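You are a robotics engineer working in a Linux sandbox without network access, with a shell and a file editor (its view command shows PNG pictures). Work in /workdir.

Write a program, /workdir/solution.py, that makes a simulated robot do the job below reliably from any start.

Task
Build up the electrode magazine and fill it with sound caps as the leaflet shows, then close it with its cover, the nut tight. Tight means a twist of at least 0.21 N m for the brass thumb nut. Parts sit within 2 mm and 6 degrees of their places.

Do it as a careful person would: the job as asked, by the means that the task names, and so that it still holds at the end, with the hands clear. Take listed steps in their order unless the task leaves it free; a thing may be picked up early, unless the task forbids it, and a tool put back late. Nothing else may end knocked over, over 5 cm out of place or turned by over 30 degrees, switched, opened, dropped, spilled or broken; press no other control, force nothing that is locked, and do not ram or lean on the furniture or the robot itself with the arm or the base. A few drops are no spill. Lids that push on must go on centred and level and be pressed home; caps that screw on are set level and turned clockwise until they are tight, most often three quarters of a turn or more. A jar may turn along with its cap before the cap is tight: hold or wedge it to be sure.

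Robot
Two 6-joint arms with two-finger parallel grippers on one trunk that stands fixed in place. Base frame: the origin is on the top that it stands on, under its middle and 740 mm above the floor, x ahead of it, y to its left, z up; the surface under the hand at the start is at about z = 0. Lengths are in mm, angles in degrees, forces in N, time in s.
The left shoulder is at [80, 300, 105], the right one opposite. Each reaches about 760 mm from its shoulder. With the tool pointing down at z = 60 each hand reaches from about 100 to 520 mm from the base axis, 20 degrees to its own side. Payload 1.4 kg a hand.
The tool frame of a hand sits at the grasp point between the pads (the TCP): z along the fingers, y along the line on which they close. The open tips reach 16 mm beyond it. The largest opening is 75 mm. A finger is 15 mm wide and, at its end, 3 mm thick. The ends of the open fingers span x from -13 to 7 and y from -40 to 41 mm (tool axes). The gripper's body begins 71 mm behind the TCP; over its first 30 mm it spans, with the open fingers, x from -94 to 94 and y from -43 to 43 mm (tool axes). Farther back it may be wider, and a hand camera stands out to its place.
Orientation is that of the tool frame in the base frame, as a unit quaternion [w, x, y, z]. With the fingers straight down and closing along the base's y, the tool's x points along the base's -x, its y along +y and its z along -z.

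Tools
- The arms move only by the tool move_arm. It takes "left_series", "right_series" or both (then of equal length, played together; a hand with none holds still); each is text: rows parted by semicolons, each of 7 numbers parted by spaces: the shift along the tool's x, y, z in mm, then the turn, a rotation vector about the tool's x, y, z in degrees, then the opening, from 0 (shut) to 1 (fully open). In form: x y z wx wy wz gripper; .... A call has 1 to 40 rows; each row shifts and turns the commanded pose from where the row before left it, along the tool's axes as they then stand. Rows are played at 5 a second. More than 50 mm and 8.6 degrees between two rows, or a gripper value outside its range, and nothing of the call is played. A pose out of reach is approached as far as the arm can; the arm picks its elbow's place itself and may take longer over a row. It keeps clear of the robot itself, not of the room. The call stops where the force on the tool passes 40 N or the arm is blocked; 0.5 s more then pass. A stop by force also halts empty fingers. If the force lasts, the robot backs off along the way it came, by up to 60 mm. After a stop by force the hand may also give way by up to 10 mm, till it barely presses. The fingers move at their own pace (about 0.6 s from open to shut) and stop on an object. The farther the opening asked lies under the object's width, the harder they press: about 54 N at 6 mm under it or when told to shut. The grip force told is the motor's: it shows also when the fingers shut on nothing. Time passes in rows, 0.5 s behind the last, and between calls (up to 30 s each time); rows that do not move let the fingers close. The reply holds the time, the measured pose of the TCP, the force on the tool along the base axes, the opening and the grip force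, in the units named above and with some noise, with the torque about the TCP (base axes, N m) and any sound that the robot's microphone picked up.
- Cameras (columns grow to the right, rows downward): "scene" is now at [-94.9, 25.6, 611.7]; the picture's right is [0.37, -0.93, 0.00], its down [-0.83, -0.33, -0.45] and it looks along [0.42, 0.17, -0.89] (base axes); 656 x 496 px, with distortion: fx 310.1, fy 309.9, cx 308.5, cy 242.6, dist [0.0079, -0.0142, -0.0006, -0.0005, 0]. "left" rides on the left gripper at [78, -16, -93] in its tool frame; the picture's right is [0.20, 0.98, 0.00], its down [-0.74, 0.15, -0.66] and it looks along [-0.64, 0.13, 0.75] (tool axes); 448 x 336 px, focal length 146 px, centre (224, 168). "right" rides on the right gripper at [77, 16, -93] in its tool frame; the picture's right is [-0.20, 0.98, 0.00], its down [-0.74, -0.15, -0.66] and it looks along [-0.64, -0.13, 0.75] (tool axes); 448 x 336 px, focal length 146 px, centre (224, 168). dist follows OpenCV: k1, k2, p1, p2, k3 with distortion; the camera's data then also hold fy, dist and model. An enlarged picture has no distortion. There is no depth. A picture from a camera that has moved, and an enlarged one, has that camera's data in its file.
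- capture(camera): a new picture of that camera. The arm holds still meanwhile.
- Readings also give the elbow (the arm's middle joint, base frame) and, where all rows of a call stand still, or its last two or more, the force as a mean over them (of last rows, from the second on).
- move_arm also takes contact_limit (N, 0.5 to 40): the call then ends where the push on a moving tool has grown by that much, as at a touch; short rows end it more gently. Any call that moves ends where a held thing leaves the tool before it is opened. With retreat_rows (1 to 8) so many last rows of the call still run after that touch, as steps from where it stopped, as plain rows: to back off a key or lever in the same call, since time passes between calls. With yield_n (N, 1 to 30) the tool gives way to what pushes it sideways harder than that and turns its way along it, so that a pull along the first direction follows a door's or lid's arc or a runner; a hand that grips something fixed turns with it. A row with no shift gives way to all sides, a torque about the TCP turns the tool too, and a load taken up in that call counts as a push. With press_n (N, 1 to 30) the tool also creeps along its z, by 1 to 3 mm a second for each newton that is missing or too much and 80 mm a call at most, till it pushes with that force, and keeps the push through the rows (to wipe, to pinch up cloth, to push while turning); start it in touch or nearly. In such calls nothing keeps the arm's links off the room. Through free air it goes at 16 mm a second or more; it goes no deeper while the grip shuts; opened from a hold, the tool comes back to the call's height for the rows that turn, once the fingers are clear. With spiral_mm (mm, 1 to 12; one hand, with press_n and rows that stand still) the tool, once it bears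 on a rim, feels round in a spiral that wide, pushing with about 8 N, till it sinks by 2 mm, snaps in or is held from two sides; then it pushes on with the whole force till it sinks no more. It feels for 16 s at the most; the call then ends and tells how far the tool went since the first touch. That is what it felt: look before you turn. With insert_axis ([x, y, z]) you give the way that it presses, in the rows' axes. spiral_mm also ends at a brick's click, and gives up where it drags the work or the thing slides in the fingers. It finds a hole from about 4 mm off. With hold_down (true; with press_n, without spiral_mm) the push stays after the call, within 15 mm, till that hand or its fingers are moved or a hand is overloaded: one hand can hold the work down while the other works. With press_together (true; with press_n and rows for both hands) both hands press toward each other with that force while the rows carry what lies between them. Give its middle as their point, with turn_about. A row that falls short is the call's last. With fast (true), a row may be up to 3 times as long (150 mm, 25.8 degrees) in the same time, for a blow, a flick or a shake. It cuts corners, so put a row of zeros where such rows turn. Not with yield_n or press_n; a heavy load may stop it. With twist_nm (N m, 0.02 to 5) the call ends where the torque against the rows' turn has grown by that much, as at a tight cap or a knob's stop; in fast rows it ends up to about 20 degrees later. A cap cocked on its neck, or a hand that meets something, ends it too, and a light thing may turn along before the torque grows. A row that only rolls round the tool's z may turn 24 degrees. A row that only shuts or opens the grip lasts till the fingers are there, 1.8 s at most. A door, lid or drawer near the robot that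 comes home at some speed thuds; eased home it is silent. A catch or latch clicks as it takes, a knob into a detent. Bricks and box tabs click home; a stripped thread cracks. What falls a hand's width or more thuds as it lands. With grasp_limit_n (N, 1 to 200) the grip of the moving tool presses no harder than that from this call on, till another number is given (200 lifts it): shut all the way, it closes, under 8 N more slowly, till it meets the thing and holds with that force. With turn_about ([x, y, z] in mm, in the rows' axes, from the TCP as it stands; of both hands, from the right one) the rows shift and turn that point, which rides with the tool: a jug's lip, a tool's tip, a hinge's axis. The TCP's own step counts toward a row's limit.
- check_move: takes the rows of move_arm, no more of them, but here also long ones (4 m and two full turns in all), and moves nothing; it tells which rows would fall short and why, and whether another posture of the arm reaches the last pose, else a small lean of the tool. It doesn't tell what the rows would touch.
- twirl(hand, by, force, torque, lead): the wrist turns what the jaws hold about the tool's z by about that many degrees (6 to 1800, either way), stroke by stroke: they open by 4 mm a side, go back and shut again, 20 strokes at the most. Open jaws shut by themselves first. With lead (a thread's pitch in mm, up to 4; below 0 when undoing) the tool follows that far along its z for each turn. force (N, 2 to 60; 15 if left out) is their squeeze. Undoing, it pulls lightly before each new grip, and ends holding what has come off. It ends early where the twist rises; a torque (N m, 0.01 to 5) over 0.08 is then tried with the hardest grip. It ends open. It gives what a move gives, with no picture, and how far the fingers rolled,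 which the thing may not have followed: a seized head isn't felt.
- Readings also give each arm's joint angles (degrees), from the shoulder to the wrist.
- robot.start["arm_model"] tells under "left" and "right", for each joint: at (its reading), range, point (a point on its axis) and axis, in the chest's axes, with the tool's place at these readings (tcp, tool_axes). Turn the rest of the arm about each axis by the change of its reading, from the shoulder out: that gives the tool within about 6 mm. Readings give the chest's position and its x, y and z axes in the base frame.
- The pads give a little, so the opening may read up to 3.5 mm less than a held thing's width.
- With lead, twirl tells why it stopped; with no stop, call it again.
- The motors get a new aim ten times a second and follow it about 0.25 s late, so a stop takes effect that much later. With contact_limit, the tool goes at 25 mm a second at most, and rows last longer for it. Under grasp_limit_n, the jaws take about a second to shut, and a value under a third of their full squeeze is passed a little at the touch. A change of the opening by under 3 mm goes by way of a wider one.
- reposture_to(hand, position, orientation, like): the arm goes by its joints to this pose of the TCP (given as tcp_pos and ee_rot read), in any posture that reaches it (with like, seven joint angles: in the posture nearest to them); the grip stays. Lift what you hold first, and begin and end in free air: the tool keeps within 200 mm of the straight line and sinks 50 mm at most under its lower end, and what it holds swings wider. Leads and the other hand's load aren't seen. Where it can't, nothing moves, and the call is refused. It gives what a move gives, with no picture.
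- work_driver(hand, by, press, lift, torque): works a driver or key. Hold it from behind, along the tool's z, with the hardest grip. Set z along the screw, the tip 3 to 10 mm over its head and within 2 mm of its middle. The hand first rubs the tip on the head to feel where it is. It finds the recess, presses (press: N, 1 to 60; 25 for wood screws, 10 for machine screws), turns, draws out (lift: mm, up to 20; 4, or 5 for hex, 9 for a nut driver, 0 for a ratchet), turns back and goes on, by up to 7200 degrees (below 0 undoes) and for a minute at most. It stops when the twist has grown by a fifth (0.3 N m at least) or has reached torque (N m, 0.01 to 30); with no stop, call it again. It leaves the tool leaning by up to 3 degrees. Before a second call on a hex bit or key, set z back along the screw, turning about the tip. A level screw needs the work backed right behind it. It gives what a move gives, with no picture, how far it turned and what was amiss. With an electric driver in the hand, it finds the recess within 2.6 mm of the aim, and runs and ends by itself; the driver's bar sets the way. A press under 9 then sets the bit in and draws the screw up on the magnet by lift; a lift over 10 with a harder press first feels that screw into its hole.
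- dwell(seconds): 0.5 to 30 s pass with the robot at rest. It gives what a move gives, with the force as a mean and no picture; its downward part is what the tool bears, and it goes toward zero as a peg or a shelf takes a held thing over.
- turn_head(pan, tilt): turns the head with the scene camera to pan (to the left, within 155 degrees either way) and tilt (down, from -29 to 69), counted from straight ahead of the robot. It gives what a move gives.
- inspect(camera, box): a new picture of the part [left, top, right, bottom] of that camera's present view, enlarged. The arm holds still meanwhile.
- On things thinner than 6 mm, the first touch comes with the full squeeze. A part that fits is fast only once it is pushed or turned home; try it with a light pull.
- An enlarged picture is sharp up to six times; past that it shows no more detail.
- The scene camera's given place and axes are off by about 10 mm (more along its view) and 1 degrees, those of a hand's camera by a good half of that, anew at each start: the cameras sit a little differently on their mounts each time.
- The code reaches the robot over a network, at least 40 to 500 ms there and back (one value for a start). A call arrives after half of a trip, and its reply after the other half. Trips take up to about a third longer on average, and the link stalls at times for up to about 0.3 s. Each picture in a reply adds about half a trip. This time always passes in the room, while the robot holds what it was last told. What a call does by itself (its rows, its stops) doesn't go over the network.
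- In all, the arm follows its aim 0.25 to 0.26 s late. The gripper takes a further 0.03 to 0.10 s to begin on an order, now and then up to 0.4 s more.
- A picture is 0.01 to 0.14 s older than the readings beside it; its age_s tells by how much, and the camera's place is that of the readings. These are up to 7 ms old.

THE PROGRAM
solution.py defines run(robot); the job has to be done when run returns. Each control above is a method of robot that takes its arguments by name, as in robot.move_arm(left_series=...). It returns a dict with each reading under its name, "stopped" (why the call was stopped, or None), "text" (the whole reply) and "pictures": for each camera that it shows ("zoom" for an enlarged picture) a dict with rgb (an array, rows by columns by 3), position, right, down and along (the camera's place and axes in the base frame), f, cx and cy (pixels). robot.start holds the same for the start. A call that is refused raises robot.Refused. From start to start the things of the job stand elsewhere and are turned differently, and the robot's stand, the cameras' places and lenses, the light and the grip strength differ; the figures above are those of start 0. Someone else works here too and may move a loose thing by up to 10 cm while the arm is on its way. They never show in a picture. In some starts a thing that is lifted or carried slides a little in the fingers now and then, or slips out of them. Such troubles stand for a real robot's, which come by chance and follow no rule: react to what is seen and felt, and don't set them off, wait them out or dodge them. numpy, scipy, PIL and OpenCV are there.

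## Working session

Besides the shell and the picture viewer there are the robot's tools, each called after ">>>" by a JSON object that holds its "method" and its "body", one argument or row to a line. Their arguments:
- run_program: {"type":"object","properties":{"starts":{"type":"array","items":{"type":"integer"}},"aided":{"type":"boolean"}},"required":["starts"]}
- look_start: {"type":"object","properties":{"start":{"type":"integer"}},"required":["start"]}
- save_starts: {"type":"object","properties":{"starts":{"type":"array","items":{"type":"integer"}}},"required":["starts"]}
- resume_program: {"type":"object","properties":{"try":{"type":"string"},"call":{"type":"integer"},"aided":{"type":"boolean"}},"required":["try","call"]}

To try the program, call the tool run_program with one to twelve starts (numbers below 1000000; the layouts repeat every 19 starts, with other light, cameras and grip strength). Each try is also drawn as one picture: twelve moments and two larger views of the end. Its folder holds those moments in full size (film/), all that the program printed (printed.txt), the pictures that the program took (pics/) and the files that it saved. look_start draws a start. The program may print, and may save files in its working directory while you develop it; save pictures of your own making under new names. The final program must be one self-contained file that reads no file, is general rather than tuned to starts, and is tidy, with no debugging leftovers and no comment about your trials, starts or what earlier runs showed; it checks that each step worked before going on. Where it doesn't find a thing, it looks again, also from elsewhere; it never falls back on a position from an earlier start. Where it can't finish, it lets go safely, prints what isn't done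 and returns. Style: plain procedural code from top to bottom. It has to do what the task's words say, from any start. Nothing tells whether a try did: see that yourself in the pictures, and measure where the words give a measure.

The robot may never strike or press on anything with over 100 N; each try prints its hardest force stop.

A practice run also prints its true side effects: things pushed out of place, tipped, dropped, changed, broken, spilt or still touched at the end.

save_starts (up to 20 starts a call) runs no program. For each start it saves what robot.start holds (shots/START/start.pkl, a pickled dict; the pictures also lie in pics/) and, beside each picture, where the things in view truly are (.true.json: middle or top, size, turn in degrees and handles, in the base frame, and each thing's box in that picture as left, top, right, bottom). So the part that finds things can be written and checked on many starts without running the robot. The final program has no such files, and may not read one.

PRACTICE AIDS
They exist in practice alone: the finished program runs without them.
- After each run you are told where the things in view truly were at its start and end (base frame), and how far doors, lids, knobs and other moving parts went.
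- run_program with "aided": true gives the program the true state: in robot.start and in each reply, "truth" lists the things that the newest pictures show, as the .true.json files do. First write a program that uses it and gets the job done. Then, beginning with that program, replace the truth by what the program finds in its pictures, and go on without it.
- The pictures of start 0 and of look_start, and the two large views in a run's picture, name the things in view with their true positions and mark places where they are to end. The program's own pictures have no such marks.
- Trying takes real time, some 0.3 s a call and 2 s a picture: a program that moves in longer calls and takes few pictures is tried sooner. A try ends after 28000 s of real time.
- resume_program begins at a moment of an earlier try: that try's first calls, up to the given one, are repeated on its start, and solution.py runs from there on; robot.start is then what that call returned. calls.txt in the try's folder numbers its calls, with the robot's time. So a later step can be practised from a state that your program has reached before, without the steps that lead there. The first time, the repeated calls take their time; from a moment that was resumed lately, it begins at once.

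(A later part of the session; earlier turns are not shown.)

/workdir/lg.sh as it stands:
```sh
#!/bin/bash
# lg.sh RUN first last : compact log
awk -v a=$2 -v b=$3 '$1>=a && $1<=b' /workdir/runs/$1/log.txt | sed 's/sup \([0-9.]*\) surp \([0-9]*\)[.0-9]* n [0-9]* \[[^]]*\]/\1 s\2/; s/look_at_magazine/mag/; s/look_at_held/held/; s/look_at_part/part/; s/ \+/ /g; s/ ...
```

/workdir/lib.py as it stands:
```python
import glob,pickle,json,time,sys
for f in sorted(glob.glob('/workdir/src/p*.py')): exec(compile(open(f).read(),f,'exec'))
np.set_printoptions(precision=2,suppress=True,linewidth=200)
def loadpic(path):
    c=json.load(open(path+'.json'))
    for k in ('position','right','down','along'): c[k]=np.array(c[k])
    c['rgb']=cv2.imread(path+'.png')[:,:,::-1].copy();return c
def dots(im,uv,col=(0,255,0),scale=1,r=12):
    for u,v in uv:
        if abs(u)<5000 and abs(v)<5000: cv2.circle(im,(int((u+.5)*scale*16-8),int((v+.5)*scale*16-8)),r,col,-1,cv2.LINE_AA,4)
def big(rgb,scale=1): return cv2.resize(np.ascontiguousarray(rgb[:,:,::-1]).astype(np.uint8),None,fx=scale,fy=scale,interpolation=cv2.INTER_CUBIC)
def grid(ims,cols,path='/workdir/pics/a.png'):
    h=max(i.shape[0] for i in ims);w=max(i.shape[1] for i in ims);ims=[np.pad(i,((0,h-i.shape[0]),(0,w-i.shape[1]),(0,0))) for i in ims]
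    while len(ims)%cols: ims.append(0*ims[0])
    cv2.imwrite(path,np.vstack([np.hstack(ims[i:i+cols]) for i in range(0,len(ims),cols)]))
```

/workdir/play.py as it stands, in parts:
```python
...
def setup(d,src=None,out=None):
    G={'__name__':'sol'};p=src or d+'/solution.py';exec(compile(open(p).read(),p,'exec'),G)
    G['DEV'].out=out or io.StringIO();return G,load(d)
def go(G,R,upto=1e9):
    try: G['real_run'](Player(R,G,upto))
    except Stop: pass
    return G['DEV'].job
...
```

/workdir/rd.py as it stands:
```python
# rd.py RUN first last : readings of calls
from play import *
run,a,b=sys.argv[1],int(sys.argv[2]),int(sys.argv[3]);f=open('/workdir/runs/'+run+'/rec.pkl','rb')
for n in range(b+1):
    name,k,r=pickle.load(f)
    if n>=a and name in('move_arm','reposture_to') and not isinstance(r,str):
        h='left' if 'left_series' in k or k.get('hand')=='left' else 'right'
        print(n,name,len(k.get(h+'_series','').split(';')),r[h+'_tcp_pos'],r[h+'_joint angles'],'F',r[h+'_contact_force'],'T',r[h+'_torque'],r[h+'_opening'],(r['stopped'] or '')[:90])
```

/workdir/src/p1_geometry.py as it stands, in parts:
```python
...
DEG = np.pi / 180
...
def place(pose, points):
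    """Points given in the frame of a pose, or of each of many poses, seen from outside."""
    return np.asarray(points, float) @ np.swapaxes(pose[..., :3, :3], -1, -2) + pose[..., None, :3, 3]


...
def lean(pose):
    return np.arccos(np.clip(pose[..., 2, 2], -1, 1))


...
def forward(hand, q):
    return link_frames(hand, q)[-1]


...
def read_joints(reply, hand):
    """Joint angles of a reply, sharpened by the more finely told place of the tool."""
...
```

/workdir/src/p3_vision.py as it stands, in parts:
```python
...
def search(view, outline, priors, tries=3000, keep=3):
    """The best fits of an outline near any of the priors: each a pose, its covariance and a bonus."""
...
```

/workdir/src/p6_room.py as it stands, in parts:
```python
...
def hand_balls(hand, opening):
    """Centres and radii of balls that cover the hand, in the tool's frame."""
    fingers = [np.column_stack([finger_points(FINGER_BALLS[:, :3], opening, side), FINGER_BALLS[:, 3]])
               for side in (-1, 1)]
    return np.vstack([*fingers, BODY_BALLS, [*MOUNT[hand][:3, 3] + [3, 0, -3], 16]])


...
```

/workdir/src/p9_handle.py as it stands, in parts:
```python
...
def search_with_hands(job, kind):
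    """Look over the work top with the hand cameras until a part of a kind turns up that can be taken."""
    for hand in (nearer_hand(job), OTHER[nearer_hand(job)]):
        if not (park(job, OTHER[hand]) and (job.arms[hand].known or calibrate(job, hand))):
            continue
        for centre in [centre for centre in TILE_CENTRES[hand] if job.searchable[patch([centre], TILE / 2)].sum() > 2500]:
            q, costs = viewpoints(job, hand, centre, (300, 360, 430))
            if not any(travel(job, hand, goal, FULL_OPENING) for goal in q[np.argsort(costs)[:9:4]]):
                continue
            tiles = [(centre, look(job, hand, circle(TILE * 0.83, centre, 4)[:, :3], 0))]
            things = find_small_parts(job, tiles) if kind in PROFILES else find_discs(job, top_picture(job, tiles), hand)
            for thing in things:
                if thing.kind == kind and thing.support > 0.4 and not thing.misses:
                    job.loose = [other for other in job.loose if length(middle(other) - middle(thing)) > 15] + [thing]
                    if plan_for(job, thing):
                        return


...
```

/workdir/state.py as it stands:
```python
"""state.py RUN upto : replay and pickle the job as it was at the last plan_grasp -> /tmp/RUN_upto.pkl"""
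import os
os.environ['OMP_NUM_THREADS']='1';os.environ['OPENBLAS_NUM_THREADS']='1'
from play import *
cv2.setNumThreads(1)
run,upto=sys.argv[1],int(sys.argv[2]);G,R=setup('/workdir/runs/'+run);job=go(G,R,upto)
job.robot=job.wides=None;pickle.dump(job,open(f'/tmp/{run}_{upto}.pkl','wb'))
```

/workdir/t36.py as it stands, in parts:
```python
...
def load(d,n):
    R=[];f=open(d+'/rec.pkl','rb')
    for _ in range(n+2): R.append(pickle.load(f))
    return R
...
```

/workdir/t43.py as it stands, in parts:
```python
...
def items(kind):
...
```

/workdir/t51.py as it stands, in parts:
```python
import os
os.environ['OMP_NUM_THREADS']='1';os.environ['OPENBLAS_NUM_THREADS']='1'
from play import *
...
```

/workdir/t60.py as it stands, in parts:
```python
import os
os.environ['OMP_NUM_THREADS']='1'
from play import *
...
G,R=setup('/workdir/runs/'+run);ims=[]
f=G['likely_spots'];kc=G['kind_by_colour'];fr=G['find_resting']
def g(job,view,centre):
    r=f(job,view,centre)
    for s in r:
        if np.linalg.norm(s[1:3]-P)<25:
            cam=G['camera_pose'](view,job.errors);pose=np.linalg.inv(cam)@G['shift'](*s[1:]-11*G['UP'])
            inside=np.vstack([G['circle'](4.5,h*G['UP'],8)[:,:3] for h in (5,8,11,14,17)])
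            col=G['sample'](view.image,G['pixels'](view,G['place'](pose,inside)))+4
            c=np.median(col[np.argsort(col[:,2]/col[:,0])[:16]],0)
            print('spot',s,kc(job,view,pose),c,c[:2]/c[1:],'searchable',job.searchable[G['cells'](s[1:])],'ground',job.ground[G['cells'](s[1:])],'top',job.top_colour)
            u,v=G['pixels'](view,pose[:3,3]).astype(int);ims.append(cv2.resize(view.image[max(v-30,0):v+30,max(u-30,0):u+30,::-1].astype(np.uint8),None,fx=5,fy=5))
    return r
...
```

```bash
cd /workdir && ./lg.sh 031_start16 460 490 220 | cut -c1-220 | grep -v "aim\|line_up [lr]\|let_go\| grip [lr]\|approach [lr]"; python3 rd.py 031_start16 470 477;  ./lg.sh 031_start17 440 520 220 | cut -c1-220 | grep -v "aim\|line_up [lr]\|let_go\| grip [lr]\|approach [lr]\|seat_part" | grep -v "move_tool -> True .\(30 16\|6\|12 25\|12 45\)"; python3 rd.py 031_start17 486 492
```

```text
 460 484.1 move_tool -> True [30 16] miss [ 1.7 -1.7 -5.2]
 461 484.1 part -> 0.71 s1 copper [ 705.2 -455.2 11. ] lean 0.00 true [699, -452, 11] tilt 0
 462 485.7 move_tool -> True [6] miss [ 0.6 -0.3 0.4]
 463 485.7 part -> 0.65 s0 copper [ 706.1 -455.9 11. ] lean 0.00 true [699, -452, 11] tilt 0
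 464 487.3 lower -> -4.04
 465 487.3 part -> 0.66 s9 copper [ 707. -456.2 11.2] lean 0.00 true [699, -452, 11] tilt 0
 468 491.6 lower -> -5.52
 469 491.6 part -> 0.65 s2 copper [ 704.6 -455.6 11.3] lean 0.00 true [699, -452, 11] tilt 0
 470 493.4 move_tool -> True [12 30] miss [-1.9 -0.1 -3.2]
 470 493.4 approach -> moved
 470 493.4 plan_grasp -> copper [ 704.6 -455.6 11.3] lean 0.00 right tilt 46.00 q [-9.3 67.4 31.1 36.4 22.9 25.5]
 474 496.5 part -> 0.53 s3 copper [ 709.3 -456.9 11. ] lean 0.00 true [699, -452, 11] tilt 0
 474 496.5 move_tool -> False [30 16] miss [-4.8 1.2 23.3] F None
 475 499.1 STOPPED move_arm stopped in row 6 (right hand): the force on the tool passed its limit at 40 N (the readings are from after the stop); the commanded pose is now the measured one [-1.3, 0.3, 1] [-8.5, 0.2, -4.1
 475 499.1 move_tool -> False [6] miss [ -7.2 0.8 -11.3]
 481 506.6 lower -> -3.01
 482 506.6 part -> 0.63 s7 copper [ 713.5 -457.5 11.1] lean 0.00 true [699, -452, 11] tilt 0
 485 510.9 lower -> -5.87
 486 510.9 part -> 0.60 s9 copper [ 715.1 -458.1 11.2] lean 0.00 true [699, -452, 11] tilt 0
 487 513.1 STOPPED move_arm stopped in row 7 (right hand): the force on the tool passed its limit at 40 N (the readings are from after the stop); the commanded pose is now the measured one [0.2, 0.4, -1] [2.1, -0.2, 0.6]
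 487 513.1 move_tool -> False [12 30] miss [-16. 2. -18.8]
 487 513.1 approach -> moved
 487 513.1 plan_grasp -> copper [ 715.1 -458.1 11.2] lean 0.00 right tilt 46.00 q [-17.6 67.4 31.4 32.9 -17.9 -17.1]
470 move_arm 5 [699.6, -459.5, 60.5] [-14.4, 62.6, 0.0, 35.8, 32.2, 88.4, -0.3] F [1.3, -0.1, -3.1] T [-0.03, -0.14, 0.04] 29.6 
471 reposture_to 1 [700.0, -459.3, 58.6] [-14.3, 62.8, 0.0, 35.7, 32.1, 88.4, -0.4] F [-4.2, 1.1, -0.8] T [0.0, -0.04, -0.01] 29.6 
473 move_arm 7 [699.5, -451.7, 76.9] [-9.2, 63.5, 0.0, 31.6, 36.2, 113.0, 25.2] F [-8.5, 0.9, -1.4] T [-0.01, -0.05, 0.11] 36.6 
475 move_arm 6 [695.5, -454.5, 29.9] [-9.5, 69.0, 0.0, 28.8, 37.9, 113.1, 25.3] F [-8.5, 0.2, -4.1] T [0.09, 0.09, 0.06] 29.4 stopped in row 6 (right hand): the force on the tool passed its limit at 40 N (the reading
476 reposture_to 1 [701.9, -455.4, 51.1] [-9.4, 67.2, 0.0, 29.4, 36.1, 113.1, 25.2] F [-9.7, 0.9, -0.8] T [-0.07, -0.13, -0.01] 29.6 
477 move_arm 2 [702.2, -454.2, 33.2] [-9.3, 69.1, 0.0, 29.0, 35.9, 113.1, 25.2] F [-11.5, 1.1, -0.9] T [0.03, 0.15, 0.03] 29.6 
 440 455.4 set_down -> True
 440 455.4 plan_grasp -> copper [118.1 98.8 8. ] lean 90.00 left tilt 25.00 q [-69.1 -23.9 148.8 32.4 5.4 8.8]
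 444 466.1 CHECK_MOVE ["left hand would fall short: row 29, 30, 31, 32, 33, 34, 35, 36, 37, 38, 39, 40 (row 29: the arm would meet the robot's body; short by 6.0 mm and 2.0 degrees; another posture of the arm reaches the
 444 466.1 travel -> False
 444 466.1 approach -> moved
 444 466.1 plan_grasp -> copper [118.1 98.8 8. ] lean 90.00 left tilt 15.00 q [-73.5 17. 114.6 65.2 -0.7 5.6]
 448 475.7 part -> 0.81 s4 copper [121.3 96.7 8.2] lean 87.00 true [122, 97, 8] tilt 90
 450 477.8 part -> 0.71 s0 copper [120.3 96.5 8.5] lean 86.40 true [122, 97, 8] tilt 90
 452 479.4 part -> 0.65 s0 copper [120.3 96.7 9. ] lean 87.30 true [122, 97, 8] tilt 90
 457 486.0 lower -> 0.19
 458 486.0 part -> 0.66 s1 copper [120.2 96.4 8.2] lean 86.50 true [122, 97, 8] tilt 90
 458 486.0 approach -> there
 461 489.4 held -> 0.81 s0 rel [138. 161.6 53.6] lean 85.81 open 14.60 true [123, 96, 54] tilt 90
 461 489.4 grip -> True
 461 489.4 set_down left
 464 493.0 held -> 0.75 s1 rel [ 191.4 -128.4 52. ] lean 91.68 open 14.60 true [281, 327, 52] tilt 95
 465 495.0 move_tool -> True [20 8 2] miss [ 0.5 0.3 -0.5]
 468 498.5 lower -> 1.21
 470 501.5 set_down -> True
 470 501.5 plan_grasp -> copper [277. 328. 8.] lean 90.00 left tilt 25.00 q [ 8. -19.2 146.3 30.4 3.6 6.5]
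 474 504.9 part -> 0.75 s1 copper [279.2 328.7 7.5] lean 90.50 true [279, 327, 8] tilt 90
 476 507.0 part -> 0.81 s0 copper [279.8 328.8 7.5] lean 91.20 true [279, 327, 8] tilt 90
 478 508.6 part -> 0.75 s0 copper [279.7 328.6 7.7] lean 90.80 true [279, 327, 8] tilt 90
 481 512.7 lower -> -0.26
 482 512.7 part -> 0.74 s0 copper [279.6 328.9 7.8] lean 90.60 true [279, 327, 8] tilt 90
 482 512.7 approach -> there
 485 516.0 held -> 0.92 s0 rel [ 191. -129. 53.4] lean 90.36 open 14.40 true [280, 327, 53] tilt 90
 485 516.0 grip -> True
 485 516.0 set_down left
 488 520.9 held -> 0.91 s0 rel [ 175.6 -146. 47.9] lean 21.54 open 14.40 true [316, 324, 58] tilt 21
 489 522.8 move_tool -> True [20 8 2] miss [-2.1 -2.3 10.9]
 492 528.2 lower -> 29.02
 494 531.6 set_down -> True
 494 531.6 plan_grasp -> copper [312. 328. 11.] lean 0.00 left tilt 16.00 q [ 6. -2.8 130.9 38.2 0.2 -1.2]
 498 537.3 part -> none copper [312. 328. 11.] lean 0.00 true [250, 340, 8] tilt 90
 500 539.2 part -> none copper [312. 328. 11.] lean 0.00 true [250, 340, 8] tilt 90
 501 541.4 move_tool -> True [12 30] miss [-1. -0. 0.2]
 501 541.4 approach -> lost
 501 541.4 plan_grasp -> copper [312. 328. 11.] lean 0.00 left tilt 16.00 q [ 7.3 -0.1 127.7 46.6 14.2 59.1]
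 501 541.4 search_with_hands copper
 515 552.0 plan_grasp -> copper [249.2 343.4 11. ] lean 0.00 left tilt 16.00 q [ 11.1 -16.2 141.6 43.3 -8. -31.7]
 515 552.0 search_with_hands -> ('copper', array([312., 328., 11.]), 'lean', 0, np.float64(0.41)) ('copper', array([249.2, 343.4, 11. ]), 'lean', 0, np.float64(0.44))
 515 552.0 plan_grasp -> copper [249.2 343.4 11. ] lean 0.00 left tilt 16.00 q [ 11.1 -16.2 141.6 43.3 -8. -31.7]
 519 556.0 part -> 0.71 s3 copper [249.4 341.9 8.4] lean 92.80 true [250, 340, 8] tilt 90
 519 556.0 approach -> moved
 519 556.0 plan_grasp -> copper [249.4 341.9 8.4] lean 92.80 left tilt 30.00 q [ 3. 28.3 107.6 75.6 -6.7 11.7]
487 move_arm 20 [316.8, 329.4, 65.7] [-41.2, 7.1, 0.0, 131.7, 53.8, 45.5, 75.2] F [-2.6, -4.9, -1.0] T [0.15, -0.08, -0.06] 14.4 
489 move_arm 6 [312.5, 325.7, 33.7] [-41.8, 12.7, 0.0, 135.9, 46.1, 44.1, 74.8] F [-2.2, -0.7, 12.1] T [1.04, 0.56, 0.39] 14.4 
490 move_arm 5 [313.7, 325.8, 37.6] [-42.2, 13.8, 0.0, 135.0, 47.9, 42.6, 74.6] F [-5.3, -3.2, 17.6] T [2.01, 0.71, 0.4] 14.4 
491 move_arm 6 [316.5, 328.8, 42.4] [-43.0, 15.4, 0.0, 133.6, 50.1, 40.7, 74.3] F [-6.4, -0.5, 20.9] T [2.47, 0.95, 0.4] 14.4 
492 move_arm 7 [319.7, 333.0, 48.1] [-44.1, 18.0, 0.0, 131.7, 53.4, 38.0, 73.6] F [-6.7, 1.8, 23.2] T [2.79, 1.15, 0.36] 14.4 
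```

```bash
cd /workdir && cat > t62.py <<'E'
exec(open('/workdir/lib.py').read())
for run,h,calls in (('031_start1','right',(724,725,727)),('031_start12','left',(178,183,184,185,186)),('031_start17','left',(489,490,491,492))):
    f=open('/workdir/runs/'+run+'/rec.pkl','rb')
    for n in range(max(calls)+1):
        name,k,r=pickle.load(f)
        if n in calls:
            q=read_joints(r,h);T=forward(h,q);F=np.array(r[h+'_contact_force']);M=np.array(r[h+'_torque'])*1000
            lever=np.array([-M[1],M[0],0])/F[2]*np.array([1,1,0]);lever[2]=-T[2,3]
            b=hand_balls(h,15);c=place(T,b[:,:3]);i=np.argmin((c[:,2]-b[:,3])+100*(b[:,3]<10))
            print(run,n,'tilt',round((np.pi-lean(T))/DEG),'up in tool',np.round(T[2,:3],2).tolist(),'z',T[2,3].round(1),'lever in tool',(T[:3,:3].T@lever).round(),'lowest ball',b[i],(c[i,2]-b[i,3]).round(1))
E
python3 t62.py
```

```text
031_start1 724 tilt 42 up in tool [0.67, -0.06, -0.74] z 26.7 lever in tool [-71.  25. -30.] lowest ball [-72.  36. -86.  25.] 15.3
031_start1 725 tilt 42 up in tool [0.67, -0.04, -0.74] z 26.5 lever in tool [-104.  -26.  -57.] lowest ball [-72.  36. -86.  25.] 15.5
031_start1 727 tilt 42 up in tool [0.67, -0.03, -0.74] z 26.9 lever in tool [-110.  -22.  -63.] lowest ball [-72.  36. -86.  25.] 15.9
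031_start12 178 tilt 43 up in tool [0.69, 0.03, -0.73] z 25.3 lever in tool [-235.  -40. -189.] lowest ball [-72. -36. -86.  25.] 12.3
031_start12 183 tilt 49 up in tool [0.76, 0.01, -0.65] z 39.0 lever in tool [-96.  -6. -52.] lowest ball [-72. -36. -86.  25.] 14.9
031_start12 184 tilt 51 up in tool [0.77, -0.02, -0.63] z 41.1 lever in tool [-111.   24.  -71.] lowest ball [-72.  36. -86.  25.] 14.2
031_start12 185 tilt 52 up in tool [0.79, -0.06, -0.61] z 44.6 lever in tool [-108.   21.  -68.] lowest ball [-72.  36. -86.  25.] 13.2
031_start12 186 tilt 55 up in tool [0.81, -0.11, -0.57] z 49.9 lever in tool [-113.   22.  -77.] lowest ball [-72.  36. -86.  25.] 11.6
031_start17 489 tilt 48 up in tool [0.74, 0.06, -0.67] z 33.7 lever in tool [-90.  -7. -50.] lowest ball [-72. -36. -86.  25.] 11.3
031_start17 490 tilt 50 up in tool [0.76, 0.09, -0.65] z 37.6 lever in tool [-104.  -29.  -67.] lowest ball [-72. -36. -86.  25.] 10.6
031_start17 491 tilt 52 up in tool [0.78, 0.12, -0.62] z 42.4 lever in tool [-108.  -31.  -73.] lowest ball [-72. -36. -86.  25.] 10.0
031_start17 492 tilt 56 up in tool [0.81, 0.17, -0.57] z 48.1 lever in tool [-108.  -34.  -80.] lowest ball [-72. -36. -86.  25.] 7.6
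```

```bash
cd /workdir && ls runs/031_start12/film runs/031_start17/film | head -40; python3 - <<'E'
import cv2,glob
im=cv2.imread('/workdir/start0/pics/000_scene.png');print(im.shape)
E
```

```text
runs/031_start12/film:
00_0s.png
01_51s.png
02_101s.png
03_146s.png
04_211s.png
05_333s.png
06_457s.png
07_697s.png
08_820s.png
09_958s.png
10_1184s.png
11_1342s.png

runs/031_start17/film:
00_0s.png
01_50s.png
02_104s.png
03_152s.png
04_217s.png
05_301s.png
06_464s.png
07_639s.png
08_790s.png
09_926s.png
10_1141s.png
11_1329s.png
(496, 656, 3)
```

```bash
cd /workdir && cat > t63.py <<'E'
import pickle,glob,cv2,numpy as np,sys
from multiprocessing import Pool
SHORT={'red end stop':'red','domed copper cap':'copper','pointed silver cap':'silver','brass thumb nut':'nut','burnt welding cap':'burnt'}
def one(d):
    f=open(d+'/rec.pkl','rb');out=[];n=-1
    while n<420:
        try: name,k,r=pickle.load(f);n+=1
        except Exception: break
        if name!='inspect' or isinstance(r,str) or not r.get('truth'): continue
        im=None
        for t in r['truth']:
            if t['name'] not in SHORT or t['centre'][2]>18: continue
            b=t.get('box') or t.get('boxes')
            if isinstance(b,dict): b=b.get('zoom')
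            if not b: continue
            if im is None: im=cv2.GaussianBlur(cv2.imdecode(r['pictures']['zoom']['rgb'],1).astype(np.float32),(0,0),.9)
            l,tp,rt,bt=b
            if min(rt-l,bt-tp)<12 or l<=1 or tp<=1 or rt>=im.shape[1]-2 or bt>=im.shape[0]-2: continue
            w,h=rt-l,bt-tp;c=im[int(tp+.32*h):int(bt-.32*h)+1,int(l+.32*w):int(rt-.32*w)+1].reshape(-1,3)+4
            col=np.median(c[np.argsort(c[:,2]/c[:,0])[:int(.4*len(c))]],0)
            out.append((d.split('/')[-1],n,k['camera'],SHORT[t['name']],*col,np.median(c[:,1]),min(w,h)))
    return out
if __name__=='__main__':
    ds=[d for d in sorted(glob.glob('/workdir/runs/0[23]*')) if d.split('/')[-1][:3] in('026','029','031')]
    with Pool(2) as p: R=sum(p.map(one,ds),[])
    pickle.dump(R,open('/tmp/col.pkl','wb'));print(len(R))
E
python3 - <<'E'
import pickle
f=open('/workdir/runs/031_start9/rec.pkl','rb')
for n in range(12): name,k,r=pickle.load(f)
print(name,k,r['truth'][:2])
E
time python3 t63.py
```

```text
inspect {'camera': 'scene', 'box': [77, 193, 328, 384]} [{'name': 'black cap carrier', 'centre': [536.0, 278.0, 13.0], 'size': [143.0, 143.0, 25.0], 'yaw': -123.0, 'tilt': 0, 'foot_top_z': [0.0, 25.0]}, {'name': 'red end stop', 'centre': [136.0, 178.0, 11.0], 'size': [19.0, 19.0, 22.0], 'yaw': -98.0, 'tilt': 0, 'foot_top_z': [0.0, 22.0]}]
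0
real	0m2.499s
user	0m0.556s
sys	0m1.140s
```

```bash
cd /workdir && cat > t63.py <<'E'
import os
os.environ['OMP_NUM_THREADS']='1';os.environ['OPENBLAS_NUM_THREADS']='1'
from play import *
import glob
from multiprocessing import Pool
cv2.setNumThreads(1)
def one(d):
    G,R=setup(d);out=[];kc=G['kind_by_colour'];T={}
    for r in R[:70]:
        if not isinstance(r[2],str):
            for t in r[2].get('truth') or []: T[(t['name'],*t['centre'])]=t
    T=list(T.values());H=[t for t in T if 'housing' in t['name']][0];T=[t for t in T if G['SHORT'].get(t['name']) in G['PROFILES']]
    def g(job,view,pose):
        k=kc(job,view,pose)
        inside=np.vstack([G['circle'](4.5,h*G['UP'],8)[:,:3] for h in (5,8,11,14,17)])
        col=G['sample'](view.image,G['pixels'](view,G['place'](pose,inside)))+4
        p=G['place'](G['camera_pose'](view,job.errors)@pose,[11*G['UP']])[0][:2]-job.fixed['housing'][:2,3]+H['centre'][:2]
        dd=[np.linalg.norm(p-t['centre'][:2]) for t in T];i=np.argmin(dd)
        out.append((d.split('/')[-1],G['DEV'].n,view.camera,G['SHORT'][T[i]['name']],dd[i],k,col,job.top_colour,p,sys._getframe(1).f_code.co_name))
        return k
    G['kind_by_colour']=g
    try: go(G,R,int(sys.argv[2]))
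    except Exception as e: print(d,repr(e))
    return out
if __name__=='__main__':
    ds=sum([sorted(glob.glob(f'/workdir/runs/{r}_*')) for r in sys.argv[1].split(',')],[])
    with Pool(2) as p: R=sum(p.map(one,ds,1),[])
    pickle.dump(R,open(f'/tmp/col_{sys.argv[1]}.pkl','wb'));print(len(R))
E
(time python3 t63.py 031 230; time python3 t63.py 029,025 110) > /tmp/t63.out 2>&1 &
cd /workdir; cp -r src src_bak_s9; grep -h "is_seen_seated ->" runs/029*/log.txt runs/031*/log.txt runs/027*/log.txt | python3 -c "
import sys,re,collections
D=collections.defaultdict(list)
for l in sys.stdin:
    m=re.search(r'sup ([\d.]+) surp ([\d.]+).*\] (\w+) true \[(.*?)\]',l)
    if m: D[m.group(3),float(m.group(4).split(',')[2])>30].append((float(m.group(1)),round(float(m.group(2)))))
    else:
        m=re.search(r'none (\w+) true \[(.*?)\]',l)
        if m: D[m.group(1),'none',float(m.group(2).split(',')[2])>30].append((0,0))
for k,v in D.items(): print(k,len(v),sorted(v)[:14])
"
```

```text
('carrier', True) 12 [(0.68, 2), (0.69, 5), (0.71, 3), (0.76, 1), (0.81, 2), (0.81, 3), (0.82, 2), (0.82, 2), (0.83, 2), (0.83, 3), (0.84, 1), (0.85, 6)]
('red', True) 11 [(0.63, 1), (0.64, 0), (0.64, 2), (0.66, 0), (0.67, 0), (0.67, 1), (0.67, 2), (0.68, 1), (0.69, 1), (0.73, 1), (0.75, 2)]
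('copper', True) 71 [(0.47, 3), (0.48, 0), (0.48, 3), (0.49, 0), (0.5, 2), (0.5, 3), (0.52, 0), (0.52, 0), (0.52, 1), (0.53, 0), (0.55, 0), (0.55, 0), (0.55, 0), (0.55, 1)]
('silver', True) 45 [(0.38, 6), (0.44, 3), (0.45, 7), (0.45, 9), (0.47, 5), (0.49, 2), (0.49, 3), (0.5, 3), (0.51, 2), (0.51, 4), (0.51, 6), (0.52, 3), (0.55, 12), (0.56, 10)]
('silver', 'none', True) 60 [(0, 0), (0, 0), (0, 0), (0, 0), (0, 0), (0, 0), (0, 0), (0, 0), (0, 0), (0, 0), (0, 0), (0, 0), (0, 0), (0, 0)]
('cover', True) 12 [(0.4, 1), (0.43, 2), (0.44, 5), (0.45, 4), (0.46, 5), (0.47, 2), (0.48, 2), (0.49, 1), (0.49, 3), (0.5, 3), (0.51, 1), (0.51, 3)]
('copper', 'none', True) 15 [(0, 0), (0, 0), (0, 0), (0, 0), (0, 0), (0, 0), (0, 0), (0, 0), (0, 0), (0, 0), (0, 0), (0, 0), (0, 0), (0, 0)]
('red', 'none', False) 3 [(0, 0), (0, 0), (0, 0)]
('red', False) 1 [(0.41, 8)]
```

```bash
cd /workdir && cat ed.py mkstate.py t55.py; cat dev/silveronly.py; cat /tmp/t63.out
```

```text
def sub(p,a,b):
    s=open(p).read();assert s.count(a)==1,(p,a,s.count(a));open(p,'w').write(s.replace(a,b))
def fn(p,name,text):
    """replace the whole top-level function"""
    import re
    s=open(p).read();a=s.index('def '+name+'(');m=re.search(r'\n\n\n(?=\S)',s[a:]);b=a+m.start()+1 if m else len(s)
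    open(p,'w').write(s[:a]+text.strip('\n')+'\n'+s[b:] if text else s[:a]+s[b+2:])
# mkstate.py RUN N : job state after call N of a recorded try -> dev/state.py (for resume_program)
from play import *
import base64,zlib
G,R=setup('/workdir/runs/'+sys.argv[1]);job=go(G,R,int(sys.argv[2]));job.robot=None;job.wides={};job.room=None
open('/workdir/dev/state.py','w').write("\n\nimport base64, zlib, pickle\ndef load_job(robot):\n    job = pickle.loads(zlib.decompress(base64.b64decode(%r)))\n    job.robot = robot; map_room(job); DEV.job = job; DEV.n = %s\n    return job\n"%(base64.b64encode(zlib.compress(pickle.dumps(job))),sys.argv[2]))
print(os.path.getsize('/workdir/dev/state.py'))
exec(open('/workdir/lib.py').read())
for name in ('026_start8_125','026_start1_185','026_start12_68','026_start7_128'):
    job=pickle.load(open(f'/tmp/{name}.pkl','rb'));job.failed_grasps=[]
    if 'carrier' not in job.fixed: job.fixed['carrier']=seat_pose(job,'carrier')
    print(name,job.fixed['housing'][:3,3])
    for t in job.loose:
        if t.kind=='burnt': continue
        t0=time.time();p=plan_for(job,t)
        s=''
        if p:
            hand,tool,op=p;hold=squared_hold(np.linalg.inv(tool)@t.pose,t.kind)
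            on=seat_options(job,hand,t.kind,hold,seat_pose(job,t.kind,free_rings(job,t.kind)[0]))[1].min()
            q=rough_joints(job,hand,tool)
            s=f'{hand} op {op} tilt {(np.pi-lean(tool))/DEG:.0f} q {(q/DEG).round()} own {own_gap(hand,q,hand_balls(hand,op)):.0f} seat {on:.1f}'
            if on==np.inf:
                g,c=relay_options(job,hand,t,hold,free_spots(job,t));i=np.argmin(c);s+=f' relay {g[i][:3,3]} lean {lean(g[i])/DEG:.0f} c {c[i]:.0f}'
        print('  ',t.kind,middle(t).round(),'L'*int(is_lying(t.pose)),f'{t.support:.2f} {time.time()-t0:.1f}s',s)
ORDER = {"carrier": "c", "silver": "s"}
DEV.cap, DEV.wall = 450, 750
multiprocessing.pool.RemoteTraceback: 
"""
Traceback (most recent call last):
  File "/workdir/t63.py", line 12, in one
    T=list(T.values());H=[t for t in T if 'housing' in t['name']][0];T=[t for t in T if G['SHORT'].get(t['name']) in G['PROFILES']]
                         ~~~~~~~~~~~~~~~~~~~~~~~~~~~~~~~~~~~~~~~~^^^
IndexError: list index out of range
"""

The above exception was the direct cause of the following exception:

Traceback (most recent call last):
  File "/workdir/t63.py", line 27, in <module>
    with Pool(2) as p: R=sum(p.map(one,ds,1),[])
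                             ~~~~~^^^^^^^^^^
IndexError: list index out of range

real	0m1.844s
user	0m1.860s
sys	0m1.216s
multiprocessing.pool.RemoteTraceback: 
"""
Traceback (most recent call last):
  File "/workdir/t63.py", line 12, in one
    T=list(T.values());H=[t for t in T if 'housing' in t['name']][0];T=[t for t in T if G['SHORT'].get(t['name']) in G['PROFILES']]
                         ~~~~~~~~~~~~~~~~~~~~~~~~~~~~~~~~~~~~~~~~^^^
IndexError: list index out of range
"""

The above exception was the direct cause of the following exception:

Traceback (most recent call last):
  File "/workdir/t63.py", line 27, in <module>
    with Pool(2) as p: R=sum(p.map(one,ds,1),[])
                             ~~~~~^^^^^^^^^^
IndexError: list index out of range

real	0m13.824s
user	0m9.721s
sys	0m1.920s
```

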